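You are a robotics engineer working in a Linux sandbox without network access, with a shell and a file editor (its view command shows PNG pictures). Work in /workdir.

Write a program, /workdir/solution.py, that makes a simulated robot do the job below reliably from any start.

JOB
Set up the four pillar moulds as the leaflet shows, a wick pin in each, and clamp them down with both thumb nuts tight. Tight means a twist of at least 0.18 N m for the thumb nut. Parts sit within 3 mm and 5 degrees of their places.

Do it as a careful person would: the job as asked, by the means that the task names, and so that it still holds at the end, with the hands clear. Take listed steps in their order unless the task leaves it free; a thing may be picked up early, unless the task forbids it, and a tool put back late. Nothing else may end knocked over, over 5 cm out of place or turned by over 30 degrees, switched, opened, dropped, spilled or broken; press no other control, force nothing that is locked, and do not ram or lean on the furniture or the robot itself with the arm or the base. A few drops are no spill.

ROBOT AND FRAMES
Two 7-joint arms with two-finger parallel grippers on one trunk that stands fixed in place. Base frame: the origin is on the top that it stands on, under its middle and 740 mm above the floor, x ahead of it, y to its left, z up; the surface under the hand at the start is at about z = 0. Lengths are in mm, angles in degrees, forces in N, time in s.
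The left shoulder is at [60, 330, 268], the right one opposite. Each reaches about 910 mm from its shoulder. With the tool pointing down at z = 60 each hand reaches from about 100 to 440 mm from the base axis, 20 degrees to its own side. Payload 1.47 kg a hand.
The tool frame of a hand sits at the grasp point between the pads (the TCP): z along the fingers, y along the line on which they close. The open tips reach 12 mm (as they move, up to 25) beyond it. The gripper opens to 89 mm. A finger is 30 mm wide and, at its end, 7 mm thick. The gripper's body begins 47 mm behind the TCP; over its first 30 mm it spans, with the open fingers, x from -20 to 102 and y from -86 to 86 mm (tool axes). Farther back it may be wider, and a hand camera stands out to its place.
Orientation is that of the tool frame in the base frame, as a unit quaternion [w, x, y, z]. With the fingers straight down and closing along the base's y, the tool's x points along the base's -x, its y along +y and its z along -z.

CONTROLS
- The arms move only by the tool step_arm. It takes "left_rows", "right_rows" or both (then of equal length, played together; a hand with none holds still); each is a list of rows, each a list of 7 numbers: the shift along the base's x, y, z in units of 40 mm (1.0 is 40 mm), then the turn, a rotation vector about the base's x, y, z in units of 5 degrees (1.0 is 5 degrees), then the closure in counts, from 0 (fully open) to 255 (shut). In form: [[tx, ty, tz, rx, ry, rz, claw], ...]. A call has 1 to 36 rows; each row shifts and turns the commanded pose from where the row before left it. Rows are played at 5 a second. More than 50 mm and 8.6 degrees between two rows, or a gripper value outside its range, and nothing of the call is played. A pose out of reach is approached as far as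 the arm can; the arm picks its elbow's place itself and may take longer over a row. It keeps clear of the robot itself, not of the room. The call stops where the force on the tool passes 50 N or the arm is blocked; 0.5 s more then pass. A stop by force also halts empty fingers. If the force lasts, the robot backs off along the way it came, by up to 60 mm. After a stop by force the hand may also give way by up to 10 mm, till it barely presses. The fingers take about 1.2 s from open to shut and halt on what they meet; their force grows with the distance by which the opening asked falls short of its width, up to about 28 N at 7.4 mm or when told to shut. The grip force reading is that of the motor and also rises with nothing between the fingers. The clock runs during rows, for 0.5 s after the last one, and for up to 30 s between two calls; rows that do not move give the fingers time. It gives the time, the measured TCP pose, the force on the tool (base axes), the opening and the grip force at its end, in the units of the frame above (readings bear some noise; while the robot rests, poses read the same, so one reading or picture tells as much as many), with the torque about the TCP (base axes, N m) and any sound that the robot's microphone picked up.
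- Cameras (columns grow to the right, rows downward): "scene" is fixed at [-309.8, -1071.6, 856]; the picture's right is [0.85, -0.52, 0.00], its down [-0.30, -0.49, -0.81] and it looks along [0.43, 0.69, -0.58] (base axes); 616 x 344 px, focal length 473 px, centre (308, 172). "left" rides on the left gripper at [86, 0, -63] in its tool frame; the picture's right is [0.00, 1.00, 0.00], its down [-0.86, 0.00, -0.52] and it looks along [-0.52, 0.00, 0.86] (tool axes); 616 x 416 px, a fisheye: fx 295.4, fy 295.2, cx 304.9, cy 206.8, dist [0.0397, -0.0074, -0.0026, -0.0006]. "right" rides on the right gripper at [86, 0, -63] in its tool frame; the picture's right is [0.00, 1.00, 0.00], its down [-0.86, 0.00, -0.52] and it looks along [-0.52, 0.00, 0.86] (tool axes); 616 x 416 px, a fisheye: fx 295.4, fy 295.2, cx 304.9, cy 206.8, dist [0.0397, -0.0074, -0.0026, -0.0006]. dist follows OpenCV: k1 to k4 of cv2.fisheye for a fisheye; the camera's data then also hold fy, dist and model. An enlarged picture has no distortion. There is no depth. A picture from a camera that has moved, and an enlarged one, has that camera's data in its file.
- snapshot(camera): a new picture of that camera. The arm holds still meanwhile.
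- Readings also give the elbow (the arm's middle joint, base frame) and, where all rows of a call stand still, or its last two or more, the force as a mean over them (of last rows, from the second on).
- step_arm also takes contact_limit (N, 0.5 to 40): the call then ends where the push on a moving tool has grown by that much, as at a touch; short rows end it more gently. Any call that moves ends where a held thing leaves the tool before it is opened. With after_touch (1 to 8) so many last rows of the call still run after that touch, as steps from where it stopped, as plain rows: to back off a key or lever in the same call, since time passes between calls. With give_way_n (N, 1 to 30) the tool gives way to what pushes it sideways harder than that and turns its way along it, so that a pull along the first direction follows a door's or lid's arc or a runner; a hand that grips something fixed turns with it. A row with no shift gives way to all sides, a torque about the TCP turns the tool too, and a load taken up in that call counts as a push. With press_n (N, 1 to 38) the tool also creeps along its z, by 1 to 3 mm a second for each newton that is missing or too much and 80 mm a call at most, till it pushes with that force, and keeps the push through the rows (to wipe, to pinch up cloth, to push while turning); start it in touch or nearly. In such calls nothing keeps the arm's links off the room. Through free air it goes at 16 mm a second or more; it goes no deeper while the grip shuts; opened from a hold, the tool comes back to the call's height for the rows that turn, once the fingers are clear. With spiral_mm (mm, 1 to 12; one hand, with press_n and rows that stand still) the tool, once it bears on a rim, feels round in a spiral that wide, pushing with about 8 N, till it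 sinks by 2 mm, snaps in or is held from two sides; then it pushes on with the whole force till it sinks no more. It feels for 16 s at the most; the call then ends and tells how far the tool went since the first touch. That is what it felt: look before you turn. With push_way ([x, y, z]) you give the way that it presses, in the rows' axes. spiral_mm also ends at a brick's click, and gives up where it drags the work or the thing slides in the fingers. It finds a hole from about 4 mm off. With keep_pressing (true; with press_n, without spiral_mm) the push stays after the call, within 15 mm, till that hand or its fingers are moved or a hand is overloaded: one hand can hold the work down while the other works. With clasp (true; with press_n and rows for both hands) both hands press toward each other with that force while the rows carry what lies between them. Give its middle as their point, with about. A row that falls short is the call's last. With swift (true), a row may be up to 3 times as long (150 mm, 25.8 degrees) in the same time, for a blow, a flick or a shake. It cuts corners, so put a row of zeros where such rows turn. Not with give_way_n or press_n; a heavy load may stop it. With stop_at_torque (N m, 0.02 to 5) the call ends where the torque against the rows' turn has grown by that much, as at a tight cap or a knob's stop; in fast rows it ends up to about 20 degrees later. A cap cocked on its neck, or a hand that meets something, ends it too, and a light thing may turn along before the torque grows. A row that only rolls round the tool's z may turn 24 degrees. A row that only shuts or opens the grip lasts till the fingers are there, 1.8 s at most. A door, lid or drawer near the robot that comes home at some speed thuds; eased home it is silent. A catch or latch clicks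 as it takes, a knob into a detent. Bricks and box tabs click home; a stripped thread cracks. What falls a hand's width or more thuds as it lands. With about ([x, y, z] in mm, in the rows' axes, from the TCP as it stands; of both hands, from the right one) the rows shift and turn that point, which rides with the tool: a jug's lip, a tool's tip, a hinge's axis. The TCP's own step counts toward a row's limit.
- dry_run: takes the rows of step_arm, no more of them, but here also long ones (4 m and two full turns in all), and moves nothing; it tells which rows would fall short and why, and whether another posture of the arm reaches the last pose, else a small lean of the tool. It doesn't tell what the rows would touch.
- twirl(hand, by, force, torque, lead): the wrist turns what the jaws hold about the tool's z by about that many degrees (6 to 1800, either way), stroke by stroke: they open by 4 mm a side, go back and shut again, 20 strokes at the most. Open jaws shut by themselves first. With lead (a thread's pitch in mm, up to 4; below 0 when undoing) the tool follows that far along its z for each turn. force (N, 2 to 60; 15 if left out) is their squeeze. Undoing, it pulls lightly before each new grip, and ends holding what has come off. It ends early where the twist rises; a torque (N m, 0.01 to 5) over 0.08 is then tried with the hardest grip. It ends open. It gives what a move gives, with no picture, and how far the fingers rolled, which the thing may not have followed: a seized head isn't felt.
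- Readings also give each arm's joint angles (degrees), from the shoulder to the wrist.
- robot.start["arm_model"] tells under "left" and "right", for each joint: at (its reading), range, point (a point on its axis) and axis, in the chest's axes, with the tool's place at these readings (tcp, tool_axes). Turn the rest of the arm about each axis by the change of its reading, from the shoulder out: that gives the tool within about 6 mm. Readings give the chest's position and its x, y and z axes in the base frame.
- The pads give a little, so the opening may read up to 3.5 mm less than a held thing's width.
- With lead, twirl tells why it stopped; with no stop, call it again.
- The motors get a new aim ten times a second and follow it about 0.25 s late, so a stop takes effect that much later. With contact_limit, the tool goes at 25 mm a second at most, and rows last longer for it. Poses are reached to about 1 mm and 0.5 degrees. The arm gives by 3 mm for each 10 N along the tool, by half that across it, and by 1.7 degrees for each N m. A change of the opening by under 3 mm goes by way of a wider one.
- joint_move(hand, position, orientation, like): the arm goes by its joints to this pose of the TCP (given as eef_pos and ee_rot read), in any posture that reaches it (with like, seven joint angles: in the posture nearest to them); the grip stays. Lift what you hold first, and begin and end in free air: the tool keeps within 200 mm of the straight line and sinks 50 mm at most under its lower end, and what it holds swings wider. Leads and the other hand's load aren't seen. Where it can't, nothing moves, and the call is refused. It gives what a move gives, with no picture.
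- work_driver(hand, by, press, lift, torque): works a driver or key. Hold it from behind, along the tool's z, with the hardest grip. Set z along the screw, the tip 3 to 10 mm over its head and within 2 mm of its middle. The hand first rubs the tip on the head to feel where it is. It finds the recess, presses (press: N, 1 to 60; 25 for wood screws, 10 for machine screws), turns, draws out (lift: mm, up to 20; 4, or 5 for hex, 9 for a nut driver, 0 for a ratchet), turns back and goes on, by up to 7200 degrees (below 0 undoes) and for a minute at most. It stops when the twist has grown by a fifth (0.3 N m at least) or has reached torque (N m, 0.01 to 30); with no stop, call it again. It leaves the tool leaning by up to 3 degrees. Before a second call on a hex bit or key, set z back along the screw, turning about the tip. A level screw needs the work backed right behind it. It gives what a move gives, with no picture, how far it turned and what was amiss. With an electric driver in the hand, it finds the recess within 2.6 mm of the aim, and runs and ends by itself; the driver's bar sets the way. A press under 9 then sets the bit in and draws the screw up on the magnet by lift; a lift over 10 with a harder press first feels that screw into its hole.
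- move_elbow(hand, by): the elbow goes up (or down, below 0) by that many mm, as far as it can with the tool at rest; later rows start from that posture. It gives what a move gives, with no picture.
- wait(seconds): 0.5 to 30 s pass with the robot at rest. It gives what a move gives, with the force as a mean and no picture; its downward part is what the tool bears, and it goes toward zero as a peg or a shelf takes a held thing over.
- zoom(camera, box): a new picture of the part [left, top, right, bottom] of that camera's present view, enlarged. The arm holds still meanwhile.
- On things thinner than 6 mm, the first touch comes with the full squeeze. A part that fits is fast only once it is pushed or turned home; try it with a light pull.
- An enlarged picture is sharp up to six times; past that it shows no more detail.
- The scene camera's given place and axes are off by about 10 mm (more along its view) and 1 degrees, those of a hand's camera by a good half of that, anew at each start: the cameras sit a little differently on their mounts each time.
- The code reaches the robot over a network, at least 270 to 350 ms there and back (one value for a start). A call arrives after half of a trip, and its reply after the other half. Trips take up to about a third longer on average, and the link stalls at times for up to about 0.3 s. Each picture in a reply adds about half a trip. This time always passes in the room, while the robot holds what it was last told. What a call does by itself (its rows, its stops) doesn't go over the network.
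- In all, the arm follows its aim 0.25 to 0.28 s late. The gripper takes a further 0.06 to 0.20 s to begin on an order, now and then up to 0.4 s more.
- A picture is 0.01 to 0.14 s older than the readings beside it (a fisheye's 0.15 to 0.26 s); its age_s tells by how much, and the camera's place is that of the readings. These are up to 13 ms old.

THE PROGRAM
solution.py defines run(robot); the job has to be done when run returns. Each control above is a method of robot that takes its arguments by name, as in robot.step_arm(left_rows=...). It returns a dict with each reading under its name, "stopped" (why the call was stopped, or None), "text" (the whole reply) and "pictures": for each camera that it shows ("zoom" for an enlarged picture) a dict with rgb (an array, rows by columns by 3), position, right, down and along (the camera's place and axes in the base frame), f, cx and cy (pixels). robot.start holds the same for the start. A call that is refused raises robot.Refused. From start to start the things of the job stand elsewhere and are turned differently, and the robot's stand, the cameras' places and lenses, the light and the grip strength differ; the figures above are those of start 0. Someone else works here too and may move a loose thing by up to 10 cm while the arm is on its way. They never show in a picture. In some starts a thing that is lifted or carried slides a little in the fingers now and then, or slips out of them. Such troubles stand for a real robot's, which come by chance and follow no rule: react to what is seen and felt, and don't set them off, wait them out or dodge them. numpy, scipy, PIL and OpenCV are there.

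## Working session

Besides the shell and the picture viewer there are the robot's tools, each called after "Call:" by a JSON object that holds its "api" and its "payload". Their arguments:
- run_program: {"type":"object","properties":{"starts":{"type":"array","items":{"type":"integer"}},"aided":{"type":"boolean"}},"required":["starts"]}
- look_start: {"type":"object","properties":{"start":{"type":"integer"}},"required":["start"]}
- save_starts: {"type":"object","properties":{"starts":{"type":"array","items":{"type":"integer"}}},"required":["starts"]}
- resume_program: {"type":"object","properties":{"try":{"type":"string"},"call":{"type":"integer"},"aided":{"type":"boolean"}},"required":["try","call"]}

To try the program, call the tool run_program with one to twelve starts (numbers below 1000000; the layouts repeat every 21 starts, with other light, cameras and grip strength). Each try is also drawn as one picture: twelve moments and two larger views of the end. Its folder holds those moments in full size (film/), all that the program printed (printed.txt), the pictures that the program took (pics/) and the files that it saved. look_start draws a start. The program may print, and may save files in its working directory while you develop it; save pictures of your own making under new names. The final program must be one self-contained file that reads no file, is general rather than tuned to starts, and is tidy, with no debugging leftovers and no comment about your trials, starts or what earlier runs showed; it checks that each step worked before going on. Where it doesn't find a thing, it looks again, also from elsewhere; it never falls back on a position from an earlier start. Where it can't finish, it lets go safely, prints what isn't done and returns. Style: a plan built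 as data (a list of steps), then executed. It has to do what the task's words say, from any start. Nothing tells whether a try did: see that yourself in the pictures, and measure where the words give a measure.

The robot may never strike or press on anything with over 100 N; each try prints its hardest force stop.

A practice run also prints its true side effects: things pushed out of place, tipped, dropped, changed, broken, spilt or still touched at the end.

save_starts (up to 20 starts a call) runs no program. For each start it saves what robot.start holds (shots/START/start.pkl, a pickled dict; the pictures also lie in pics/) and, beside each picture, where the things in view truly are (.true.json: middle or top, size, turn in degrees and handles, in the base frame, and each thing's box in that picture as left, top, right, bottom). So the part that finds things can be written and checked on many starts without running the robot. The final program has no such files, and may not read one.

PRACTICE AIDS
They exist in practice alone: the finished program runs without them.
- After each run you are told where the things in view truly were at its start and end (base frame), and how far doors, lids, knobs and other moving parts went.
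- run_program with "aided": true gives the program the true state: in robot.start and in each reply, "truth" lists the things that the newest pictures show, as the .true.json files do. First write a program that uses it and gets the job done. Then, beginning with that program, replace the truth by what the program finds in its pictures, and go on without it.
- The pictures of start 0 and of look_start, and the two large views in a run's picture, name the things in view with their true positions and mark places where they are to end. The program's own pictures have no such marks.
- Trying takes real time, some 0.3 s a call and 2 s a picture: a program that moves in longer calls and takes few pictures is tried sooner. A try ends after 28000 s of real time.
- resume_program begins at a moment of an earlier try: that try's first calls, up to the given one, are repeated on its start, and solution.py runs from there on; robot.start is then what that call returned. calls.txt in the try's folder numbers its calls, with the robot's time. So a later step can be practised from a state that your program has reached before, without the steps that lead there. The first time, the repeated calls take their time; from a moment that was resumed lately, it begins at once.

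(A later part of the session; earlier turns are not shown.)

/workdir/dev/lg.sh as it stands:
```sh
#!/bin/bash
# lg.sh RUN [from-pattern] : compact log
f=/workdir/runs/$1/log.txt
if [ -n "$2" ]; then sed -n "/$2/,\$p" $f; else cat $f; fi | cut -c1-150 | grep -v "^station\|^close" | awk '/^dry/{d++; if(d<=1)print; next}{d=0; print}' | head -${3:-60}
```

Call:
{"api": "run_program", "payload": {"starts": [107,128,77,84,106,87,91,93,94,96,99,101]}}

```text
start 107: the program ran to its end; ended at 1924 s after 850 calls; force stops 0; side effects: none; picture: runs/026_start107/film.png
truly, at the start (base frame, mm): mould base plate middle [252.0, 67.0, 70.0], turned -90.0 degrees; red mould foot middle [98.0, 460.0, 10.0], turned -56.0 degrees; wick pin middle [262.0, -205.0, 50.0], turned -74.0 degrees; widest mould tube middle [471.0, 347.0, 45.0], turned -61.0 degrees; red centring cap middle [132.0, 114.0, 7.0], turned 63.0 degrees; yellow mould foot middle [179.0, 356.0, 10.0], turned 6.0 degrees; wick pin middle [341.0, -198.0, 50.0], turned -112.0 degrees; wide mould tube middle [298.0, 311.0, 45.0], turned -158.0 degrees; yellow centring cap middle [131.0, -64.0, 7.0], turned 112.0 degrees; green mould foot middle [22.0, 225.0, 10.0], turned -32.0 degrees; wick pin middle [389.0, -131.0, 50.0], turned -102.0 degrees; slim mould tube middle [369.0, 401.0, 45.0], turned -58.0 degrees; green centring cap middle [218.0, -279.0, 7.0], turned -107.0 degrees; blue mould foot middle [438.0, 273.0, 10.0], turned 96.0 degrees; wick pin middle [341.0, -259.0, 50.0], turned -58.0 degrees; slimmest mould tube middle [161.0, 261.0, 45.0], turned 104.0 degrees
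truly, at the end (base frame, mm): mould base plate middle [251.0, 68.0, 70.0], turned -90.0 degrees; red mould foot middle [251.0, 168.0, 20.0], turned 152.0 degrees; widest mould tube middle [252.0, 167.0, 65.0], turned -99.0 degrees; red centring cap middle [252.0, 168.0, 109.0], turned 93.0 degrees; yellow mould foot middle [251.0, 94.0, 20.0], turned -90.0 degrees; wide mould tube middle [250.0, 94.0, 65.0], turned 154.0 degrees; yellow centring cap middle [249.0, 93.0, 109.0], turned 136.0 degrees; green mould foot middle [251.0, 26.0, 20.0], turned 6.0 degrees; slim mould tube middle [250.0, 26.0, 65.0], turned -118.0 degrees; green centring cap middle [250.0, 27.0, 109.0], turned -57.0 degrees; blue mould foot middle [252.0, -37.0, 20.0], turned 19.0 degrees; slimmest mould tube middle [252.0, -38.0, 65.0], turned 176.0 degrees; blue centring cap middle [252.0, -38.0, 109.0], turned 114.0 degrees; clamp bar middle [252.0, 67.0, 123.0], turned -90.0 degrees; thumb nut middle [251.0, 218.0, 138.0], turned 122.0 degrees; thumb nut middle [252.0, -82.0, 138.0], turned 77.0 degrees
set in the pin of the green mould: the left arm did not get through (stopped in row 7 (left hand): the held thing left the tool; the commanded pose is now the measured one)
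set in the cap of the green mould: the right arm did not get through (stopped in row 22 (right hand): the held thing left the tool; the commanded pose is now the measured one)
The moulds are set up and clamped.

start 128: the program ran to its end; ended at 1893 s after 835 calls; force stops 0; side effects: none; picture: runs/026_start128/film.png
truly, at the start (base frame, mm): mould base plate middle [252.0, 67.0, 70.0], turned -90.0 degrees; wick pin middle [262.0, -205.0, 50.0], turned -74.0 degrees; widest mould tube middle [471.0, 347.0, 45.0], turned -61.0 degrees; red centring cap middle [132.0, 114.0, 7.0], turned 63.0 degrees; yellow mould foot middle [179.0, 356.0, 10.0], turned 6.0 degrees; wick pin middle [341.0, -198.0, 50.0], turned -112.0 degrees; wide mould tube middle [298.0, 311.0, 45.0], turned -158.0 degrees; yellow centring cap middle [131.0, -64.0, 7.0], turned 112.0 degrees; green mould foot middle [22.0, 225.0, 10.0], turned -32.0 degrees; wick pin middle [389.0, -131.0, 50.0], turned -102.0 degrees; slim mould tube middle [369.0, 401.0, 45.0], turned -58.0 degrees; green centring cap middle [218.0, -279.0, 7.0], turned -107.0 degrees; blue mould foot middle [438.0, 273.0, 10.0], turned 96.0 degrees; wick pin middle [341.0, -259.0, 50.0], turned -58.0 degrees; slimmest mould tube middle [161.0, 261.0, 45.0], turned 104.0 degrees; blue centring cap middle [434.0, -285.0, 7.0], turned 64.0 degrees
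truly, at the end (base frame, mm): mould base plate middle [251.0, 68.0, 70.0], turned -89.0 degrees; red mould foot middle [251.0, 167.0, 20.0], turned 154.0 degrees; widest mould tube middle [251.0, 167.0, 65.0], turned -101.0 degrees; red centring cap middle [251.0, 167.0, 109.0], turned 93.0 degrees; yellow mould foot middle [252.0, 93.0, 20.0], turned -102.0 degrees; wide mould tube middle [252.0, 94.0, 65.0], turned 153.0 degrees; yellow centring cap middle [252.0, 93.0, 109.0], turned 133.0 degrees; green mould foot middle [253.0, 26.0, 20.0], turned 21.0 degrees; slim mould tube middle [253.0, 25.0, 65.0], turned -139.0 degrees; green centring cap middle [253.0, 24.0, 109.0], turned -47.0 degrees; blue mould foot middle [253.0, -36.0, 20.0], turned 16.0 degrees; slimmest mould tube middle [253.0, -36.0, 65.0], turned 174.0 degrees; blue centring cap middle [253.0, -36.0, 109.0], turned 114.0 degrees; clamp bar middle [252.0, 68.0, 123.0], turned 91.0 degrees; thumb nut middle [250.0, 217.0, 139.0], turned -60.0 degrees; thumb nut middle [253.0, -82.0, 138.0], turned -53.0 degrees
set in the foot of the green mould: the green foot has slid too far in the fingers
The moulds are set up and clamped.

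start 77: the program ran to its end; ended at 1647 s after 741 calls; force stops 0; side effects: none; picture: runs/026_start77/film.png
truly, at the start (base frame, mm): mould base plate middle [328.0, 174.0, 70.0], turned -88.0 degrees; red mould foot middle [517.0, 527.0, 10.0], turned -176.0 degrees; wick pin middle [277.0, -105.0, 50.0], turned -68.0 degrees; widest mould tube middle [283.0, 457.0, 45.0], turned -125.0 degrees; red centring cap middle [388.0, -301.0, 7.0], turned 126.0 degrees; yellow mould foot middle [84.0, 191.0, 10.0], turned 7.0 degrees; wick pin middle [407.0, -113.0, 50.0], turned -62.0 degrees; wide mould tube middle [208.0, 289.0, 45.0], turned -166.0 degrees; yellow centring cap middle [199.0, 171.0, 7.0], turned -173.0 degrees; green mould foot middle [304.0, 568.0, 10.0], turned 96.0 degrees; wick pin middle [442.0, -30.0, 50.0], turned -58.0 degrees; slim mould tube middle [140.0, 456.0, 45.0], turned 124.0 degrees; green centring cap middle [503.0, -236.0, 7.0], turned 76.0 degrees; blue mould foot middle [186.0, 519.0, 10.0], turned 9.0 degrees; wick pin middle [414.0, -181.0, 50.0], turned -98.0 degrees; slimmest mould tube middle [123.0, 96.0, 45.0], turned -4.0 degrees
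truly, at the end (base frame, mm): mould base plate middle [327.0, 175.0, 70.0], turned -87.0 degrees; red mould foot middle [323.0, 275.0, 20.0], turned 146.0 degrees; widest mould tube middle [323.0, 276.0, 65.0], turned -173.0 degrees; red centring cap middle [323.0, 276.0, 109.0], turned 178.0 degrees; yellow mould foot middle [326.0, 200.0, 20.0], turned 9.0 degrees; wide mould tube middle [326.0, 200.0, 65.0], turned 177.0 degrees; yellow centring cap middle [325.0, 200.0, 109.0], turned 180.0 degrees; green mould foot middle [329.0, 134.0, 20.0], turned 108.0 degrees; slim mould tube middle [329.0, 134.0, 65.0], turned 0.0 degrees; green centring cap middle [329.0, 133.0, 109.0], turned 139.0 degrees; blue mould foot middle [332.0, 71.0, 20.0], turned -28.0 degrees; slimmest mould tube middle [332.0, 71.0, 65.0], turned 19.0 degrees; blue centring cap middle [332.0, 71.0, 109.0], turned 167.0 degrees; clamp bar middle [327.0, 175.0, 123.0], turned -87.0 degrees; thumb nut middle [320.0, 325.0, 139.0], turned 137.0 degrees; thumb nut middle [334.0, 25.0, 138.0], turned 71.0 degrees
set in the tube of the green mould: the left arm did not get through (stopped in row 14 (left hand): the held thing left the tool; the commanded pose is now the measured one)
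The moulds are set up and clamped.

start 84: the program ran to its end; ended at 1752 s after 748 calls; force stops 0; side effects: none; picture: runs/026_start84/film.png
truly, at the start (base frame, mm): mould base plate middle [339.0, -93.0, 70.0], turned -94.0 degrees; red mould foot middle [330.0, 151.0, 10.0], turned 29.0 degrees; wick pin middle [387.0, -320.0, 50.0], turned -115.0 degrees; widest mould tube middle [207.0, -9.0, 45.0], turned -134.0 degrees; red centring cap middle [270.0, -345.0, 7.0], turned -76.0 degrees; yellow mould foot middle [81.0, 74.0, 10.0], turned -163.0 degrees; wick pin middle [324.0, -435.0, 50.0], turned -62.0 degrees; wide mould tube middle [617.0, 164.0, 45.0], turned 18.0 degrees; yellow centring cap middle [108.0, -14.0, 7.0], turned 128.0 degrees; green mould foot middle [39.0, -122.0, 10.0], turned -9.0 degrees; wick pin middle [357.0, -393.0, 50.0], turned -94.0 degrees; slim mould tube middle [302.0, 283.0, 45.0], turned 84.0 degrees; green centring cap middle [489.0, -492.0, 7.0], turned -104.0 degrees; blue mould foot middle [87.0, 190.0, 10.0], turned -133.0 degrees; wick pin middle [433.0, -428.0, 50.0], turned -112.0 degrees; slimmest mould tube middle [500.0, 80.0, 45.0], turned 27.0 degrees
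truly, at the end (base frame, mm): mould base plate middle [338.0, -93.0, 70.0], turned -94.0 degrees; yellow mould foot middle [340.0, -66.0, 20.0], turned 101.0 degrees; wide mould tube middle [340.0, -66.0, 65.0], turned 74.0 degrees; yellow centring cap middle [340.0, -66.0, 109.0], turned 66.0 degrees; green mould foot middle [335.0, -134.0, 20.0], turned -87.0 degrees; slim mould tube middle [335.0, -134.0, 65.0], turned 41.0 degrees; green centring cap middle [336.0, -135.0, 109.0], turned -48.0 degrees; blue mould foot middle [331.0, -197.0, 20.0], turned 23.0 degrees; slimmest mould tube middle [330.0, -197.0, 65.0], turned -6.0 degrees; blue centring cap middle [330.0, -197.0, 109.0], turned -171.0 degrees; clamp bar middle [339.0, -92.0, 123.0], turned -94.0 degrees; thumb nut middle [348.0, 57.0, 138.0], turned -32.0 degrees; thumb nut middle [328.0, -243.0, 138.0], turned -99.0 degrees; grooved post middle [99.0, -794.0, 84.0], turned -90.0 degrees; yellow glass pane middle [259.0, -799.0, 69.0], turned 0.0 degrees; small red candle middle [219.0, 510.0, 47.0], turned -90.0 degrees
set in the foot of the green mould: the green foot is not where it was
The moulds are set up and clamped.

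start 106: the program ran to its end; ended at 1697 s after 897 calls; force stops 4, the hardest at 73 N; side effects: none; picture: runs/026_start106/film.png
truly, at the start (base frame, mm): mould base plate middle [394.0, 106.0, 70.0], turned -96.0 degrees; red mould foot middle [454.0, 351.0, 10.0], turned 176.0 degrees; wick pin middle [389.0, -92.0, 50.0], turned -90.0 degrees; widest mould tube middle [526.0, 352.0, 45.0], turned -85.0 degrees; red centring cap middle [292.0, -189.0, 7.0], turned -53.0 degrees; yellow mould foot middle [213.0, 351.0, 10.0], turned -87.0 degrees; wick pin middle [424.0, -184.0, 50.0], turned -59.0 degrees; wide mould tube middle [426.0, 457.0, 45.0], turned -36.0 degrees; yellow centring cap middle [276.0, 113.0, 7.0], turned -71.0 degrees; green mould foot middle [366.0, 348.0, 10.0], turned -36.0 degrees; wick pin middle [503.0, -122.0, 50.0], turned -119.0 degrees; slim mould tube middle [70.0, 227.0, 45.0], turned 177.0 degrees; green centring cap middle [262.0, 16.0, 7.0], turned -146.0 degrees; blue mould foot middle [351.0, 453.0, 10.0], turned -27.0 degrees; wick pin middle [511.0, -178.0, 50.0], turned -61.0 degrees; slimmest mould tube middle [236.0, 184.0, 45.0], turned 78.0 degrees
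truly, at the end (base frame, mm): mould base plate middle [324.0, 49.0, 70.0], turned -52.0 degrees; red mould foot middle [263.0, 128.0, 20.0], turned -57.0 degrees; widest mould tube middle [263.0, 128.0, 65.0], turned -68.0 degrees; red centring cap middle [264.0, 127.0, 109.0], turned 24.0 degrees; yellow mould foot middle [309.0, 69.0, 20.0], turned -137.0 degrees; wide mould tube middle [308.0, 69.0, 65.0], turned -38.0 degrees; yellow centring cap middle [308.0, 68.0, 109.0], turned -10.0 degrees; green mould foot middle [351.0, 16.0, 20.0], turned -29.0 degrees; slim mould tube middle [351.0, 15.0, 65.0], turned -115.0 degrees; clamp bar middle [324.0, 49.0, 123.0], turned -52.0 degrees; thumb nut middle [232.0, 168.0, 144.0], turned -139.0 degrees; thumb nut middle [209.0, -60.0, 9.0], turned 157.0 degrees; grooved post middle [149.0, -544.0, 84.0], turned -90.0 degrees; small red candle middle [269.0, 610.0, 47.0], turned -90.0 degrees; yellow glass pane middle [309.0, -549.0, 69.0], turned 0.0 degrees; candle block middle [269.0, 685.0, 13.0], turned -90.0 degrees
screw on the nut at the red end: the left arm did not get through (None)
screw on the nut at the red end: the left arm did not get through (stopped in row 11 (left hand): the force on the tool passed its limit at 73 N (the readings are from after the stop); the commanded pose is now the measured one)
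screw on the nut at the red end: the left arm did not get through (stopped in row 11 (left hand): the force on the tool passed its limit at 50 N (the readings are from after the stop); the commanded pose is now the measured one)
screw on the nut at the red end: the left arm did not get through (stopped in row 13 (left hand): the force on the tool passed its limit at 50 N (the readings are from after the stop); the commanded pose is now the measured one)
screw on the nut at the red end: the left arm did not get through (stopped in row 9 (left hand): the force on the tool passed its limit at 50 N (the readings are from after the stop); the commanded pose is now the measured one)
screw on the nut at the red end: the plate is not where it was
Stopped: could not screw on the nut at the red end.
Not done: screw on the nut at the red end; run down the nut at the red end; screw on the nut at the blue end; run down the nut at the blue end; tighten the nut at the blue end; tighten the nut at the red end.

start 87: the program ran to its end; ended at 1677 s after 766 calls; force stops 0; side effects: none; picture: runs/026_start87/film.png
truly, at the start (base frame, mm): mould base plate middle [376.0, 73.0, 70.0], turned -89.0 degrees; red mould foot middle [207.0, 17.0, 10.0], turned -176.0 degrees; wick pin middle [421.0, -171.0, 50.0], turned -61.0 degrees; widest mould tube middle [151.0, 415.0, 45.0], turned -29.0 degrees; red centring cap middle [327.0, -222.0, 7.0], turned -97.0 degrees; yellow mould foot middle [230.0, 130.0, 10.0], turned -98.0 degrees; wick pin middle [393.0, -277.0, 50.0], turned -73.0 degrees; wide mould tube middle [279.0, 433.0, 45.0], turned 142.0 degrees; yellow centring cap middle [391.0, -380.0, 7.0], turned -137.0 degrees; green mould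 foot middle [54.0, 221.0, 10.0], turned 81.0 degrees; wick pin middle [500.0, -151.0, 50.0], turned -59.0 degrees; slim mould tube middle [328.0, 327.0, 45.0], turned 17.0 degrees; green centring cap middle [595.0, -342.0, 7.0], turned -109.0 degrees; blue mould foot middle [402.0, 316.0, 10.0], turned 3.0 degrees; wick pin middle [458.0, -308.0, 50.0], turned -72.0 degrees; slimmest mould tube middle [415.0, 384.0, 45.0], turned -7.0 degrees
truly, at the end (base frame, mm): mould base plate middle [375.0, 74.0, 70.0], turned -88.0 degrees; red mould foot middle [372.0, 173.0, 20.0], turned 165.0 degrees; widest mould tube middle [373.0, 174.0, 65.0], turned -117.0 degrees; red centring cap middle [373.0, 174.0, 109.0], turned -63.0 degrees; yellow mould foot middle [374.0, 100.0, 20.0], turned -117.0 degrees; wide mould tube middle [373.0, 100.0, 65.0], turned 84.0 degrees; yellow centring cap middle [373.0, 100.0, 109.0], turned -76.0 degrees; green mould foot middle [377.0, 32.0, 20.0], turned 132.0 degrees; slim mould tube middle [376.0, 32.0, 65.0], turned -21.0 degrees; green centring cap middle [376.0, 32.0, 109.0], turned -48.0 degrees; blue mould foot middle [379.0, -30.0, 20.0], turned -175.0 degrees; slimmest mould tube middle [379.0, -30.0, 65.0], turned -56.0 degrees; blue centring cap middle [379.0, -30.0, 109.0], turned -95.0 degrees; clamp bar middle [375.0, 73.0, 123.0], turned -88.0 degrees; thumb nut middle [370.0, 224.0, 139.0], turned 69.0 degrees; thumb nut middle [380.0, -76.0, 138.0], turned -33.0 degrees
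The moulds are set up and clamped.

start 91: the program ran to its end; ended at 1935 s after 917 calls; force stops 0; side effects: none; picture: runs/026_start91/film.png
truly, at the start (base frame, mm): mould base plate middle [368.0, 119.0, 70.0], turned -88.0 degrees; red mould foot middle [202.0, 80.0, 10.0], turned -48.0 degrees; wick pin middle [420.0, -157.0, 50.0], turned -78.0 degrees; widest mould tube middle [507.0, 343.0, 45.0], turned 57.0 degrees; red centring cap middle [357.0, -309.0, 7.0], turned -47.0 degrees; yellow mould foot middle [235.0, 215.0, 10.0], turned 154.0 degrees; wick pin middle [462.0, -221.0, 50.0], turned -78.0 degrees; wide mould tube middle [237.0, 320.0, 45.0], turned -6.0 degrees; yellow centring cap middle [638.0, -212.0, 7.0], turned -45.0 degrees; green mould foot middle [630.0, 360.0, 10.0], turned 2.0 degrees; wick pin middle [470.0, -150.0, 50.0], turned -54.0 degrees; slim mould tube middle [384.0, 366.0, 45.0], turned -119.0 degrees; green centring cap middle [262.0, -192.0, 7.0], turned -101.0 degrees; blue mould foot middle [310.0, 459.0, 10.0], turned -98.0 degrees; wick pin middle [443.0, -260.0, 50.0], turned -88.0 degrees; slimmest mould tube middle [173.0, -36.0, 45.0], turned -114.0 degrees
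truly, at the end (base frame, mm): mould base plate middle [367.0, 123.0, 70.0], turned -87.0 degrees; red mould foot middle [361.0, 224.0, 20.0], turned -65.0 degrees; yellow centring cap middle [365.0, 150.0, 109.0], turned 7.0 degrees; slim mould tube middle [369.0, 83.0, 65.0], turned -167.0 degrees; green centring cap middle [369.0, 83.0, 109.0], turned -89.0 degrees; blue mould foot middle [371.0, 19.0, 20.0], turned 175.0 degrees; slimmest mould tube middle [371.0, 19.0, 65.0], turned -91.0 degrees; blue centring cap middle [371.0, 19.0, 109.0], turned 154.0 degrees; clamp bar middle [366.0, 124.0, 123.0], turned -87.0 degrees; thumb nut middle [81.0, -11.0, 9.0], turned -54.0 degrees; grooved post middle [149.0, -544.0, 84.0], turned -90.0 degrees; small red candle middle [269.0, 710.0, 47.0], turned -90.0 degrees; small red candle middle [269.0, 660.0, 47.0], turned -90.0 degrees; small red candle middle [269.0, 760.0, 47.0], turned -90.0 degrees; small red candle middle [269.0, 610.0, 47.0], turned -90.0 degrees; yellow glass pane middle [309.0, -549.0, 69.0], turned 0.0 degrees
screw on the nut at the blue end: the nut is not where it was
Stopped: the nut is nowhere to be seen.
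Not done: screw on the nut at the blue end; run down the nut at the blue end; tighten the nut at the blue end; tighten the nut at the red end.

start 93: the program ran to its end; ended at 1684 s after 763 calls; force stops 0; side effects: none; picture: runs/026_start93/film.png
truly, at the start (base frame, mm): mould base plate middle [325.0, 89.0, 70.0], turned -95.0 degrees; red mould foot middle [212.0, 136.0, 10.0], turned -93.0 degrees; wick pin middle [364.0, -147.0, 50.0], turned -89.0 degrees; widest mould tube middle [530.0, 342.0, 45.0], turned 157.0 degrees; red centring cap middle [101.0, -133.0, 7.0], turned -39.0 degrees; yellow mould foot middle [331.0, 351.0, 10.0], turned 108.0 degrees; wick pin middle [406.0, -171.0, 50.0], turned -88.0 degrees; wide mould tube middle [389.0, 435.0, 45.0], turned 78.0 degrees; yellow centring cap middle [210.0, 55.0, 7.0], turned 98.0 degrees; green mould foot middle [112.0, 512.0, 10.0], turned -95.0 degrees; wick pin middle [451.0, -112.0, 50.0], turned -73.0 degrees; slim mould tube middle [245.0, 431.0, 45.0], turned -103.0 degrees; green centring cap middle [100.0, -227.0, 7.0], turned -23.0 degrees; blue mould foot middle [148.0, 280.0, 10.0], turned -96.0 degrees; wick pin middle [530.0, -206.0, 50.0], turned -98.0 degrees; slimmest mould tube middle [364.0, 510.0, 45.0], turned -102.0 degrees
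truly, at the end (base frame, mm): mould base plate middle [325.0, 90.0, 70.0], turned -95.0 degrees; yellow mould foot middle [328.0, 116.0, 20.0], turned 63.0 degrees; green mould foot middle [321.0, 48.0, 20.0], turned 120.0 degrees; slim mould tube middle [321.0, 48.0, 65.0], turned -179.0 degrees; blue mould foot middle [316.0, -13.0, 20.0], turned 105.0 degrees; slimmest mould tube middle [316.0, -13.0, 65.0], turned 123.0 degrees; blue centring cap middle [316.0, -13.0, 109.0], turned -42.0 degrees; clamp bar middle [326.0, 89.0, 123.0], turned -96.0 degrees; thumb nut middle [311.0, -59.0, 138.0], turned 164.0 degrees; grooved post middle [99.0, -544.0, 84.0], turned -90.0 degrees; yellow glass pane middle [259.0, -549.0, 69.0], turned 0.0 degrees; candle block middle [219.0, 685.0, 13.0], turned -90.0 degrees; brass candle socket middle [299.0, 651.0, 15.0], turned -90.0 degrees; pane holder middle [259.0, -610.0, 14.0], turned -90.0 degrees; post holder middle [99.0, -625.0, 12.0], turned -90.0 degrees; brass candle socket middle [299.0, 589.0, 15.0], turned -90.0 degrees
set in the foot of the blue mould: the blue foot is not where it was
The moulds are set up and clamped.

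start 94: the program ran to its end; ended at 1513 s after 681 calls; force stops 0; side effects: none; picture: runs/026_start94/film.png
truly, at the start (base frame, mm): mould base plate middle [369.0, 15.0, 70.0], turned -90.0 degrees; red mould foot middle [144.0, 63.0, 10.0], turned 154.0 degrees; wick pin middle [406.0, -221.0, 50.0], turned -72.0 degrees; widest mould tube middle [257.0, 388.0, 45.0], turned 12.0 degrees; red centring cap middle [85.0, -170.0, 7.0], turned -45.0 degrees; yellow mould foot middle [157.0, 158.0, 10.0], turned -17.0 degrees; wick pin middle [344.0, -299.0, 50.0], turned -94.0 degrees; wide mould tube middle [508.0, 272.0, 45.0], turned -168.0 degrees; yellow centring cap middle [176.0, -370.0, 7.0], turned 130.0 degrees; green mould foot middle [494.0, 350.0, 10.0], turned -104.0 degrees; wick pin middle [468.0, -181.0, 50.0], turned -85.0 degrees; slim mould tube middle [423.0, 293.0, 45.0], turned -119.0 degrees; green centring cap middle [208.0, -271.0, 7.0], turned -152.0 degrees; blue mould foot middle [225.0, 258.0, 10.0], turned -157.0 degrees; wick pin middle [516.0, -281.0, 50.0], turned -67.0 degrees; slimmest mould tube middle [280.0, 105.0, 45.0], turned 23.0 degrees
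truly, at the end (base frame, mm): mould base plate middle [368.0, 16.0, 70.0], turned -90.0 degrees; red mould foot middle [367.0, 116.0, 20.0], turned 125.0 degrees; widest mould tube middle [367.0, 115.0, 65.0], turned -37.0 degrees; green mould foot middle [368.0, -27.0, 20.0], turned -82.0 degrees; slim mould tube middle [367.0, -27.0, 65.0], turned -159.0 degrees; blue mould foot middle [368.0, -88.0, 20.0], turned -106.0 degrees; slimmest mould tube middle [368.0, -88.0, 65.0], turned 4.0 degrees; blue centring cap middle [369.0, -88.0, 109.0], turned 119.0 degrees; clamp bar middle [369.0, 15.0, 123.0], turned -90.0 degrees; thumb nut middle [369.0, -134.0, 139.0], turned -139.0 degrees; grooved post middle [149.0, -644.0, 84.0], turned -90.0 degrees; yellow glass pane middle [309.0, -649.0, 69.0], turned 0.0 degrees; small red candle middle [269.0, 660.0, 47.0], turned -90.0 degrees; small red candle middle [269.0, 610.0, 47.0], turned -90.0 degrees; small red candle middle [269.0, 560.0, 47.0], turned -90.0 degrees; post holder middle [149.0, -725.0, 12.0], turned -90.0 degrees
The moulds are set up and clamped.

start 96: the program ran to its end; ended at 1566 s after 674 calls; force stops 0; side effects: none; picture: runs/026_start96/film.png
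truly, at the start (base frame, mm): mould base plate middle [399.0, 123.0, 70.0], turned -92.0 degrees; red mould foot middle [631.0, 345.0, 10.0], turned 93.0 degrees; wick pin middle [402.0, -78.0, 50.0], turned -88.0 degrees; widest mould tube middle [602.0, 468.0, 45.0], turned 164.0 degrees; red centring cap middle [192.0, -179.0, 7.0], turned 59.0 degrees; yellow mould foot middle [161.0, 423.0, 10.0], turned -171.0 degrees; wick pin middle [471.0, -99.0, 50.0], turned -116.0 degrees; wide mould tube middle [391.0, 462.0, 45.0], turned -161.0 degrees; yellow centring cap middle [234.0, -272.0, 7.0], turned 7.0 degrees; green mould foot middle [307.0, 347.0, 10.0], turned 111.0 degrees; wick pin middle [474.0, -182.0, 50.0], turned -82.0 degrees; slim mould tube middle [310.0, 443.0, 45.0], turned -81.0 degrees; green centring cap middle [564.0, -210.0, 7.0], turned 108.0 degrees; blue mould foot middle [85.0, 167.0, 10.0], turned -16.0 degrees; wick pin middle [442.0, -259.0, 50.0], turned -67.0 degrees; slimmest mould tube middle [256.0, 23.0, 45.0], turned -11.0 degrees
truly, at the end (base frame, mm): mould base plate middle [399.0, 123.0, 70.0], turned -92.0 degrees; red mould foot middle [403.0, 223.0, 20.0], turned -10.0 degrees; widest mould tube middle [404.0, 223.0, 65.0], turned 142.0 degrees; red centring cap middle [403.0, 223.0, 109.0], turned -34.0 degrees; yellow mould foot middle [399.0, 149.0, 20.0], turned 72.0 degrees; wide mould tube middle [399.0, 149.0, 65.0], turned 137.0 degrees; yellow centring cap middle [398.0, 149.0, 109.0], turned 44.0 degrees; green mould foot middle [396.0, 81.0, 20.0], turned 69.0 degrees; slim mould tube middle [396.0, 81.0, 65.0], turned -154.0 degrees; green centring cap middle [396.0, 82.0, 109.0], turned 146.0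 degrees; blue mould foot middle [394.0, 20.0, 20.0], turned 131.0 degrees; slimmest mould tube middle [393.0, 20.0, 65.0], turned 7.0 degrees; blue centring cap middle [393.0, 20.0, 109.0], turned 179.0 degrees; clamp bar middle [399.0, 123.0, 123.0], turned -93.0 degrees; thumb nut middle [405.0, 273.0, 138.0], turned -137.0 degrees; thumb nut middle [392.0, -27.0, 138.0], turned 96.0 degrees
The moulds are set up and clamped.

start 99: the program ran to its end; ended at 1540 s after 694 calls; force stops 0; side effects: none; picture: runs/026_start99/film.png
truly, at the start (base frame, mm): mould base plate middle [388.0, 119.0, 70.0], turned -90.0 degrees; red mould foot middle [201.0, 513.0, 10.0], turned -80.0 degrees; wick pin middle [463.0, -77.0, 50.0], turned -115.0 degrees; widest mould tube middle [283.0, 411.0, 45.0], turned 99.0 degrees; red centring cap middle [274.0, -261.0, 7.0], turned 142.0 degrees; yellow mould foot middle [198.0, 274.0, 10.0], turned 139.0 degrees; wick pin middle [409.0, -112.0, 50.0], turned -65.0 degrees; wide mould tube middle [488.0, 435.0, 45.0], turned 73.0 degrees; yellow centring cap middle [313.0, -118.0, 7.0], turned 15.0 degrees; green mould foot middle [258.0, 4.0, 10.0], turned -154.0 degrees; wick pin middle [462.0, -171.0, 50.0], turned -99.0 degrees; slim mould tube middle [640.0, 345.0, 45.0], turned -90.0 degrees; green centring cap middle [368.0, -230.0, 7.0], turned -137.0 degrees; blue mould foot middle [594.0, 458.0, 10.0], turned 16.0 degrees; wick pin middle [445.0, -244.0, 50.0], turned -81.0 degrees; slimmest mould tube middle [271.0, 176.0, 45.0], turned 51.0 degrees
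truly, at the end (base frame, mm): mould base plate middle [386.0, 119.0, 70.0], turned -90.0 degrees; red mould foot middle [387.0, 219.0, 20.0], turned -141.0 degrees; widest mould tube middle [388.0, 219.0, 65.0], turned 58.0 degrees; red centring cap middle [388.0, 218.0, 109.0], turned -168.0 degrees; yellow mould foot middle [387.0, 145.0, 20.0], turned 90.0 degrees; wide mould tube middle [386.0, 144.0, 65.0], turned 33.0 degrees; green mould foot middle [386.0, 78.0, 20.0], turned -146.0 degrees; slim mould tube middle [387.0, 78.0, 65.0], turned -61.0 degrees; blue mould foot middle [386.0, 15.0, 20.0], turned -45.0 degrees; slimmest mould tube middle [387.0, 16.0, 65.0], turned 40.0 degrees; blue centring cap middle [387.0, 16.0, 109.0], turned -163.0 degrees; clamp bar middle [386.0, 119.0, 123.0], turned -90.0 degrees; thumb nut middle [385.0, -31.0, 138.0], turned 66.0 degrees; grooved post middle [149.0, -544.0, 84.0], turned -90.0 degrees; yellow glass pane middle [309.0, -549.0, 69.0], turned 0.0 degrees; candle block middle [269.0, 685.0, 13.0], turned -90.0 degrees
The moulds are set up and clamped.

start 101: the program ran to its end; ended at 1752 s after 768 calls; force stops 0; side effects: none; picture: runs/026_start101/film.png
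truly, at the start (base frame, mm): mould base plate middle [374.0, 147.0, 70.0], turned -92.0 degrees; red mould foot middle [365.0, 496.0, 10.0], turned -116.0 degrees; wick pin middle [404.0, -152.0, 50.0], turned -62.0 degrees; widest mould tube middle [477.0, 391.0, 45.0], turned 115.0 degrees; red centring cap middle [310.0, -143.0, 7.0], turned -21.0 degrees; yellow mould foot middle [177.0, 157.0, 10.0], turned -142.0 degrees; wick pin middle [431.0, -227.0, 50.0], turned -78.0 degrees; wide mould tube middle [519.0, 467.0, 45.0], turned 68.0 degrees; yellow centring cap middle [170.0, -66.0, 7.0], turned 147.0 degrees; green mould foot middle [598.0, 399.0, 10.0], turned -34.0 degrees; wick pin middle [444.0, -98.0, 50.0], turned -60.0 degrees; slim mould tube middle [375.0, 374.0, 45.0], turned 84.0 degrees; green centring cap middle [288.0, -323.0, 7.0], turned -140.0 degrees; blue mould foot middle [198.0, 290.0, 10.0], turned 77.0 degrees; wick pin middle [552.0, -197.0, 50.0], turned -64.0 degrees; slimmest mould tube middle [387.0, -90.0, 45.0], turned 97.0 degrees
truly, at the end (base frame, mm): mould base plate middle [374.0, 147.0, 70.0], turned -92.0 degrees; red mould foot middle [378.0, 247.0, 20.0], turned -138.0 degrees; widest mould tube middle [378.0, 247.0, 65.0], turned 93.0 degrees; red centring cap middle [379.0, 248.0, 109.0], turned 27.0 degrees; yellow mould foot middle [376.0, 173.0, 20.0], turned -149.0 degrees; wide mould tube middle [376.0, 173.0, 65.0], turned 16.0 degrees; yellow centring cap middle [377.0, 173.0, 109.0], turned -166.0 degrees; green mould foot middle [373.0, 105.0, 20.0], turned -86.0 degrees; slim mould tube middle [374.0, 105.0, 65.0], turned 61.0 degrees; green centring cap middle [374.0, 104.0, 109.0], turned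 -100.0 degrees; blue mould foot middle [371.0, 44.0, 20.0], turned 154.0 degrees; slimmest mould tube middle [371.0, 44.0, 65.0], turned 115.0 degrees; blue centring cap middle [372.0, 43.0, 109.0], turned 62.0 degrees; clamp bar middle [374.0, 148.0, 123.0], turned -92.0 degrees; thumb nut middle [379.0, 297.0, 139.0], turned -146.0 degrees; thumb nut middle [369.0, -3.0, 138.0], turned -38.0 degrees
set in the pin of the green mould: the left arm did not get through (stopped in row 7 (left hand): the held thing left the tool; the commanded pose is now the measured one)
set in the tube of the yellow mould: the left arm did not get through (stopped in row 11 (left hand): the held thing left the tool; the commanded pose is now the measured one)
set in the cap of the green mould: the right arm did not get through (stopped in row 23 (right hand): the held thing left the tool; the commanded pose is now the measured one)
The moulds are set up and clamped.
```

```bash
cd /workdir; dev/lg.sh 026_start106 "STEP screw on the nut at the red" 40 | cut -c1-220; c=$(grep -m1 "STEP screw on the nut at the red" runs/026_start106/log.txt | sed 's/.*call \([0-9]*\).*/\1/'); awk -v c=$c '$1>=c && $1<c+50' runs/026_start106/joints.txt | cut -c1-170
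```

```text
STEP screw on the nut at the red end call 574 t=1041
== nut left 0.25 -90.0 0.0 1050.1 [  6.  24. -10. 102.   5.  55.  83.] 
see nut [-0.62  0.65  0.  ] 0.87 [108]
see nut [-0.61  0.55  0.  ] 0.86 [109]
grip 28.8 25.7 [-0.42  0.62 -1.08] [ 0.2 -0.4 -0.1] 
hold [ 0.91 -0.42 -0.79] [ 0.   -0.12  0.  ] 0.83 0.95 [110]
seat [ 0.06 -0.47  0.  ] 0.98 44 [111]
ready [-0.08  0.73  0.7 ] [-0.04  0.14  0.12] 
touch [0.32 0.43 3.8 ] [-1.5 -0.4  0.9] 
press 3.4 [-2.3  4.6  6.6] 
hold [ 1.49 -0.04 -0.22] [0.   5.21 0.  ] 0.85 0.85 [112]
seat [-6.58 -5.84  0.  ] 0.59 50 [113]
short [409.32 251.96 194.2 ] [404.67 248.6  188.22] [ 18.2 -20.3  -8.1 143.2   3.   56.2  93. ] w: [54.4, -304.8, 564.7] left joints allow a turn abou
TROUBLE the left arm did not get through (None) 
stopped stopped in row 11 (left hand): the force on the tool passed its limit at 73 N (the readings are from after the stop); the commanded pose is no
short [367.02 324.96 157.1 ] [239.96 149.14  93.25] [ 16.5 -31.  -20.2 157.3  -4.3  49.7  57.1] ]] stops so far: 1, the hardest at 73 N stopped in row
TROUBLE the left arm did not get through (stopped in row 11 (left hand): the force on the tool passed its limit at 73 N (the readings are from after t
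stopped stopped in row 11 (left hand): the force on the tool passed its limit at 50 N (the readings are from after the stop); the commanded pose is no
short [294.42 276.86 155.  ] [239.96 149.14  93.25] [ 27.8 -45.5 -20.3 164.8 -10.   60.4  28.4] ]] stops so far: 2, the hardest at 73 N stopped in row
TROUBLE the left arm did not get through (stopped in row 11 (left hand): the force on the tool passed its limit at 50 N (the readings are from after t
stopped stopped in row 13 (left hand): the force on the tool passed its limit at 50 N (the readings are from after the stop); the commanded pose is no
short [248.62 182.16 142.4 ] [239.96 149.14  93.25] [ 51.3 -39.9 -13.3 164.2 -10.3  59.5   1.7] ]] stops so far: 3, the hardest at 73 N stopped in row
TROUBLE the left arm did not get through (stopped in row 13 (left hand): the force on the tool passed its limit at 50 N (the readings are from after t
stopped stopped in row 9 (left hand): the force on the tool passed its limit at 50 N (the readings are from after the stop); the commanded pose is now
short [244.42 147.86 143.2 ] [239.96 149.14  93.25] [ 56.8 -33.9 -11.4 160.7  -8.8  57.6  -6.8] 0]] stops so far: 4, the hardest at 73 N stopped in ro
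TROUBLE the left arm did not get through (stopped in row 9 (left hand): the force on the tool passed its limit at 50 N (the readings are from after th
plate [324.42  48.25   0.  ] -52.08 0.06 0.73 428 208.32 
again ['nut'] 
elbow 87.67 -0.4 [ 37.9 -46.4   6.5 163.4   5.3  62.7  -4.7] None 
study nut [237.89 143.24  13.87] -26.84 86.45 0.93 0.14 [118]
study nut [237.89 143.24  13.87] -26.84 86.45 0.93 0.14 [119]
study nut [237.89 143.24  13.87] -26.84 86.45 0.93 0.14 [120]
likely nut [486.84  18.26   8.4 ] 0.0 0.42 1.0 
likely nut [228.95 179.26  24.4 ] 0.0 0.39 1.0 
likely nut [486.74 213.74   8.4 ] 0.0 0.36 1.0 
likely nut [241.65 159.3   24.4 ] 0.0 0.44 0.64 
likely nut [491.12  33.55   8.4 ] 0.0 0.28 1.0 
likely nut [56.45 29.5   8.4 ] 0.0 0.27 1.0 
study nut [489.85   5.94  17.43] 92.02 88.84 0.51 1.0 [121]
study nut [489.85   5.94  17.43] 92.02 88.84 0.51 1.0 [122]
576 1050 step_arm left | 623 364 132 | 6 24 -10 102 5 55 83 | 226 323 514 | -0 0 0 | 
578 1052 step_arm left | 621 364 49 | 5 31 -9 106 7 44 82 | 256 319 490 | 1 0 1 | 
580 1053 step_arm left | 622 364 48 | 5 31 -9 106 7 43 82 | 256 319 490 | 1 0 0 | 
581 1054 step_arm left | 621 364 47 | 5 31 -9 106 7 43 82 | 256 319 490 | 0 0 -1 | 
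582 1056 step_arm left | 622 365 30 | 5 34 -9 106 8 41 81 | 266 320 485 | 1 1 -1 | 
583 1057 step_arm left | 621 365 29 | 5 34 -9 106 7 41 81 | 263 320 480 | 1 0 -0 | 
584 1059 step_arm left | 621 365 29 | 5 34 -9 106 7 41 81 | 263 320 480 | 0 -0 -0 | 
585 1060 step_arm left | 620 365 42 | 5 32 -10 106 7 43 82 | 259 321 489 | 0 0 -0 | 
587 1065 step_arm left | 409 254 199 | 18 -20 -6 142 -3 59 99 | 17 349 560 | 0 0 -0 | 
589 1067 step_arm left | 411 255 198 | 18 -20 -6 142 -2 58 98 | 16 350 565 | -1 1 0 | 
591 1068 step_arm left | 411 255 187 | 18 -19 -5 143 -3 56 99 | 19 347 562 | -0 0 1 | 
592 1070 step_arm left | 410 253 172 | 18 -17 -6 144 -2 54 98 | 28 344 562 | 0 -1 0 | 
593 1071 step_arm left | 410 254 172 | 18 -18 -6 144 -2 53 98 | 27 347 562 | -1 -0 -0 | 
594 1072 step_arm left | 410 255 172 | 18 -17 -6 144 -2 53 98 | 27 346 565 | -0 0 -1 | 
595 1073 step_arm left | 410 255 173 | 18 -17 -6 144 -2 54 98 | 23 348 564 | -0 -1 -1 | 
596 1075 step_arm left | 411 255 168 | 18 -17 -6 144 -2 53 98 | 31 346 565 | -2 -0 1 | stopped in row 5 (left hand): the force on the tool changed by as much
597 1077 step_arm left | 411 255 168 | 18 -17 -6 144 -2 52 98 | 31 346 568 | -2 5 7 | 
598 1078 step_arm left | 407 253 191 | 18 -19 -5 142 -2 57 98 | 18 352 562 | 0 -3 -11 | 
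600 1080 step_arm left | 410 256 197 | 18 -20 -8 142 2 57 93 | 12 353 563 | -1 -5 -11 | 
602 1081 step_arm left | 409 253 194 | 18 -20 -8 143 3 56 93 | 13 357 560 | 1 5 -6 | 
603 1082 step_arm left | 406 249 213 | 18 -22 -7 141 3 60 94 | 6 354 558 | -0 -3 -13 | 
604 1084 step_arm left | 411 252 249 | 18 -23 -7 136 3 66 94 | -1 357 560 | -1 1 -11 | 
606 1087 step_arm left | 366 326 157 | 16 -31 -20 157 -4 50 57 | -39 378 544 | 2 -4 -6 | stopped in row 11 (left hand): the force on the tool passed its limit 
607 1088 step_arm left | 370 324 174 | 16 -31 -18 154 -5 54 60 | -36 375 544 | -1 -4 -13 | 
608 1090 step_arm left | 366 329 250 | 16 -38 -18 146 -4 68 59 | -70 387 530 | 1 -0 -13 | 
610 1093 step_arm left | 294 278 155 | 28 -46 -20 165 -10 60 28 | -86 429 509 | -1 2 -7 | stopped in row 11 (left hand): the force on the tool passed its limit 
611 1095 step_arm left | 295 277 175 | 28 -47 -19 162 -9 64 29 | -93 429 504 | 3 -3 -12 | 
612 1096 step_arm left | 291 279 251 | 29 -51 -16 152 -7 79 30 | -108 436 492 | -1 2 -10 | 
614 1100 step_arm left | 248 183 142 | 51 -40 -13 164 -10 60 2 | -23 454 527 | -4 2 -6 | stopped in row 13 (left hand): the force on the tool passed its limit 
615 1101 step_arm left | 249 181 162 | 51 -41 -12 162 -10 64 2 | -27 460 521 | 2 -3 -13 | 
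616 1102 step_arm left | 247 184 249 | 52 -46 -10 150 -8 80 2 | -40 476 508 | 0 0 -11 | 
618 1106 step_arm left | 244 149 143 | 57 -34 -11 161 -9 58 -7 | 5 439 541 | 1 2 2 | stopped in row 9 (left hand): the force on the tool passed its limit a
619 1107 step_arm left | 242 149 142 | 57 -34 -12 161 -9 58 -8 | -1 437 540 | 0 0 0 | 
620 1108 step_arm left | 242 150 162 | 57 -37 -11 159 -8 62 -8 | -6 445 535 | 0 1 0 | 
621 1110 step_arm left | 242 150 199 | 57 -39 -10 154 -8 70 -8 | -9 458 529 | -0 -1 -0 | 
623 1114 step_arm left | 270 248 321 | 30 -69 1 154 -9 78 31 | -161 459 420 | -1 0 0 | 
```

```bash
cd /workdir; grep "found nut" runs/026_start91/log.txt; dev/lg.sh 026_start91 "STEP screw on the nut at the blue" 70 | cut -c1-160; grep -h "^elbow" runs/026*/log.txt | wc -l;  grep -h "^elbow" runs/026*/log.txt | head -50 | cut -c1-150
```

```text
found nut [102.62 488.76   0.  ] 0.0 0.98 
found nut [ 79.35 -10.35   0.  ] 0.0 0.95 
STEP screw on the nut at the blue end call 651 t=1342
== nut left 59.97 -10.0 30.0 1356.1 [  91.   -6.  -21.  140.   26.   64. -135.] 
see nut [ 1.39 -2.12  0.  ] 0.13 [121]
TROUBLE the nut is not where it was 
elbow 97.92 4.29 [ 82.4 -56.9   9.2 146.5 -12.1  85.7  78.4] None 
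elbow 85.18 0.6 [ 50.5 -26.3 -13.1 130.7  11.2  63.1 -55.9] None 
elbow 210.42 3.13 [ 81.7 -57.    9.4 146.6 -11.6  85.5  77.8] None 
plate [365.69 123.21   0.  ] -87.46 0.86 0.86 341 0.4 
again ['nut'] 
study nut [78.8  -9.91 -0.28] 0.07 4.52 0.51 1.0 [126]
study nut [78.8  -9.91 -0.28] 0.07 4.52 0.51 1.0 [127]
study nut [78.8  -9.91 -0.28] 0.07 4.52 0.51 1.0 [128]
likely nut [ 79.6  -10.28   8.4 ] 0.0 0.98 1.0 
likely nut [464.71 160.31   8.4 ] 0.0 0.44 1.0 
likely nut [486.38 161.19   8.4 ] 0.0 0.43 1.0 
likely nut [459.89 -29.43   8.4 ] 0.0 0.4 1.0 
likely nut [467.02 144.3    8.4 ] 0.0 0.36 1.0 
likely nut [357.1  112.12  24.4 ] 0.0 0.77 0.33 
study nut [465.85 163.12  -1.86] -0.01 4.0 0.27 1.0 [129]
study nut [465.85 163.12  -1.86] -0.01 4.0 0.27 1.0 [130]
study nut [465.85 163.12  -1.86] -0.01 4.0 0.27 1.0 [131]
park ('right', array([-37.8,  34.4,  85.1, 116.4, -38. ,  65.7,  27. ])) 
elbow 97.6 31.98 [-174.5   32.8  127.   106.5  -25.8   94.3   25.6] None 
study nut [461.38 -26.47   7.71] 0.02 1.88 0.28 1.0 [132]
study nut [461.38 -26.47   7.71] 0.02 1.88 0.28 1.0 [133]
study nut [461.38 -26.47   7.71] 0.02 1.88 0.28 1.0 [134]
study nut [349.64 100.24  42.8 ] -111.05 102.06 0.44 0.74 [135]
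study nut [349.64 100.24  42.8 ] -111.05 102.06 0.44 0.74 [136]
study nut [349.64 100.24  42.8 ] -111.05 102.06 0.44 0.74 [137]
park ('left', array([-39.2, -45.5,  66.9, 136.8,  43.8,  71.5,  85.9])) 
elbow 101.03 7.5 [ 72.9 -38.2  14.8 134.9 -10.   89.3 109.8] None 
elbow 112.41 6.26 [  86.4  -12.2  -69.2  106.6    8.2   83.9 -108.5] None 
elbow 88.95 4.13 [ 77.6 -37.8  11.4 134.9 -11.6  89.7 112.3] None 
elbow 123.28 9.59 [  90.   -13.9  -71.7  105.9    6.1   84.  -106.4] None 
plate [365.75 123.41   0.  ] -87.47 0.82 0.82 625 0.55 
again ['nut'] 
likely nut [ 79.55 -10.27   8.4 ] 0.0 0.97 1.0 
likely nut [460.09 -29.03   8.4 ] 0.0 0.42 1.0 
likely nut [367.37 264.76  24.4 ] 0.0 0.63 0.61 
likely nut [486.86 162.49   8.4 ] 0.0 0.37 1.0 
elbow 111.57 8.99 [-14.9 -29.9  27.4 149.3  15.3  58.3 109.1] None 
study nut [351.56 254.6   42.29] 1.18 89.61 0.55 0.46 [154]
study nut [351.56 254.6   42.29] 1.18 89.61 0.55 0.46 [155]
study nut [351.56 254.6   42.29] 1.18 89.61 0.55 0.46 [156]
study nut [486.45 156.59  12.42] -90.25 90.5 0.49 1.0 [157]
study nut [486.45 156.59  12.42] -90.25 90.5 0.49 1.0 [158]
study nut [486.45 156.59  12.42] -90.25 90.5 0.49 1.0 [159]
elbow 170.18 6.25 [ -40.2  -23.1  -33.1  118.9   -4.2   99.  -154.2] None 
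plate [365.61 123.17   0.  ] -87.45 0.69 0.7 634 0.43 
again ['nut'] 
likely nut [ 79.55 -10.27   8.4 ] 0.0 0.97 1.0 
likely nut [379.51 -20.32  24.4 ] 0.0 0.42 1.0 
likely nut [349.1  646.24   8.4 ] 0.0 0.38 1.0 
likely nut [367.21 264.54  24.4 ] 0.0 0.55 0.61 
study nut [372.73 -24.59  11.98] -89.22 81.39 0.51 0.63 [174]
study nut [372.73 -24.59  11.98] -89.22 81.39 0.51 0.63 [175]
study nut [372.73 -24.59  11.98] -89.22 81.39 0.51 0.63 [176]
study nut [347.69 649.61  -1.61] -0.0 1.46 0.45 1.0 [177]
study nut [347.69 649.61  -1.61] -0.0 1.46 0.45 1.0 [178]
study nut [347.69 649.61  -1.61] -0.0 1.46 0.45 1.0 [179]
129
elbow 104.59 5.71 [ 84.  -56.5   8.1 146.4 -12.7  85.8  79.6] None 
elbow 83.35 4.27 [ 61.3 -28.4 -21.8 131.2   5.4  62.3 -51.3] None 
elbow 103.74 4.38 [ 84.4 -56.6   7.8 146.7 -13.1  85.9  79.5] None 
elbow 83.63 5.5 [ 61.6 -28.3 -22.1 131.4   5.2  62.  -51.2] None 
elbow 149.71 9.14 [ 23.8 -22.7  30.4 144.5  13.5  56.1 139.9] None 
elbow 137.68 6.63 [ 81.3 -57.    9.1 146.5 -11.3  85.5  77.3] None 
elbow 88.27 1.11 [-37.7 -17.6 -25.6 108.   -7.7  87.7   7.8] None 
elbow 185.07 5.73 [ 84.2 -56.4   7.9 146.3 -13.   86.   79.2] None 
elbow 85.27 1.73 [ 57.4 -27.7 -18.8 131.3   7.4  62.4 -53.1] None 
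elbow 278.37 3.32 [ 60.5 -35.3  14.6 156.4   9.9  58.3 113.9] None 
elbow 119.63 2.0 [ 29.6 -26.8  21.  158.2  12.6  47.8 110.1] None 
elbow 102.97 5.67 [ 81.5 -56.9  10.1 146.5 -11.3  85.7  77.9] None 
elbow 113.06 6.11 [ 144.4  -17.8 -117.6   88.5   -1.1   96.9 -132.7] None 
elbow 106.84 6.68 [ 83.4 -56.1   8.6 146.5 -12.3  85.6  79.2] None 
elbow 83.63 0.67 [ 52.9 -27.2 -15.2 131.1   9.9  63.3 -55. ] None 
elbow 102.71 6.95 [  6.6 -12.7  52.9 133.2  12.   55.  142.4] None 
elbow 91.71 6.48 [125.3  13.1 -83.  124.1  16.   55.3 117.2] None 
elbow 87.67 -0.4 [ 37.9 -46.4   6.5 163.4   5.3  62.7  -4.7] None 
elbow 140.92 9.95 [ 66.5 -31.9  25.6 152.5  15.6  57.6 109.5] None 
elbow 280.84 3.2 [ -89.8  -41.2  -10.1  136.6   12.2   91.7 -112.4] None 
elbow 119.22 4.24 [ 32.5 -53.5   7.9 145.3 -12.5  81.9  73.7] None 
elbow 84.86 5.56 [ 27.9 -50.1  14.2 162.4  11.9  66.9 -10.6] None 
elbow 92.54 8.83 [ 30.  -19.5  41.3 149.2  17.7  47.1  37.6] None 
elbow 106.65 3.24 [ 84.2 -56.5   8.6 146.4 -12.4  86.   80. ] None 
elbow 87.42 0.85 [ 50.6 -26.3 -13.4 130.6  10.9  63.  -56.2] None 
elbow 109.71 0.95 [ 90.8 -56.1   4.5 146.1 -15.9  87.9  84.3] None 
elbow 108.2 8.28 [ 62.5 -28.6 -22.9 131.8   4.9  61.8 -50.9] None 
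elbow 104.32 7.03 [ 58.4 -48.   14.4 163.   11.8  64.3 141.2] None 
elbow 249.43 6.65 [ 53.7 -36.7  22.  155.7  14.7  59.6 139.3] None 
elbow 208.42 2.82 [ 77.9 -57.5  11.7 146.4  -9.2  84.8  75. ] None 
elbow 102.27 8.48 [ 145.5  -17.9 -118.9   88.4   -0.8   96.5 -132.9] None 
elbow 110.76 5.14 [ -1.7 -38.5  15.1 145.3   9.8  72.7 113. ] None 
elbow 165.97 8.38 [ 80.9 -57.2  10.6 146.7 -10.7  85.4  77.6] None 
elbow 84.75 3.97 [-32.5 -18.6 -29.7 107.9  -9.1  88.4   9.2] None 
elbow 192.27 1.0 [ 90.6 -56.2   4.8 146.5 -15.9  87.3  83.8] None 
elbow 109.33 4.03 [ 59.4 -28.1 -20.6 131.6   6.5  62.2 -52.6] None 
elbow 211.57 4.23 [ 57.7 -31.   20.8 152.9  12.5  57.  112.3] None 
elbow 112.14 3.52 [ 24.3 -51.    8.5 160.9   7.2  70.   97.3] None 
elbow 190.24 -1.88 [ -14.2  -46.4   -6.8  163.1   -5.7   63.1 -136.4] None 
elbow 104.42 4.34 [ 83.5 -56.7   8.4 146.2 -12.4  86.   79.1] None 
elbow 83.69 6.22 [ 60.7 -28.3 -21.4 131.3   5.8  62.3 -51.7] None 
elbow 102.81 6.33 [ 80.6 -56.6  10.1 146.3 -11.1  85.3  77.3] None 
elbow 112.4 12.42 [ 145.9  -17.7 -119.2   88.7   -0.7   96.3 -132.5] None 
elbow 143.85 5.63 [ 60.7 -53.4  12.8 165.5  11.3  67.7  42.6] None 
elbow 249.48 4.41 [ 56.7 -35.7  18.8 155.5  12.7  59.  140.5] None 
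elbow 104.73 4.05 [ 18.6 -50.8  13.4 160.6  11.1  69.8  93.3] None 
elbow 135.23 4.12 [  6.3 -17.9  33.9 141.1  12.4  54.6  41.6] None 
elbow 119.46 119.46 [  87.3  -76.2  -48.2  162.8  -46.1   87.8 -175.3] None 
elbow 109.23 2.31 [ 87.3 -56.1   6.7 146.3 -14.2  86.6  81.9] None 
elbow 95.58 3.53 [ 57.1 -27.6 -18.4 131.3   7.3  62.3 -53. ] None 
```

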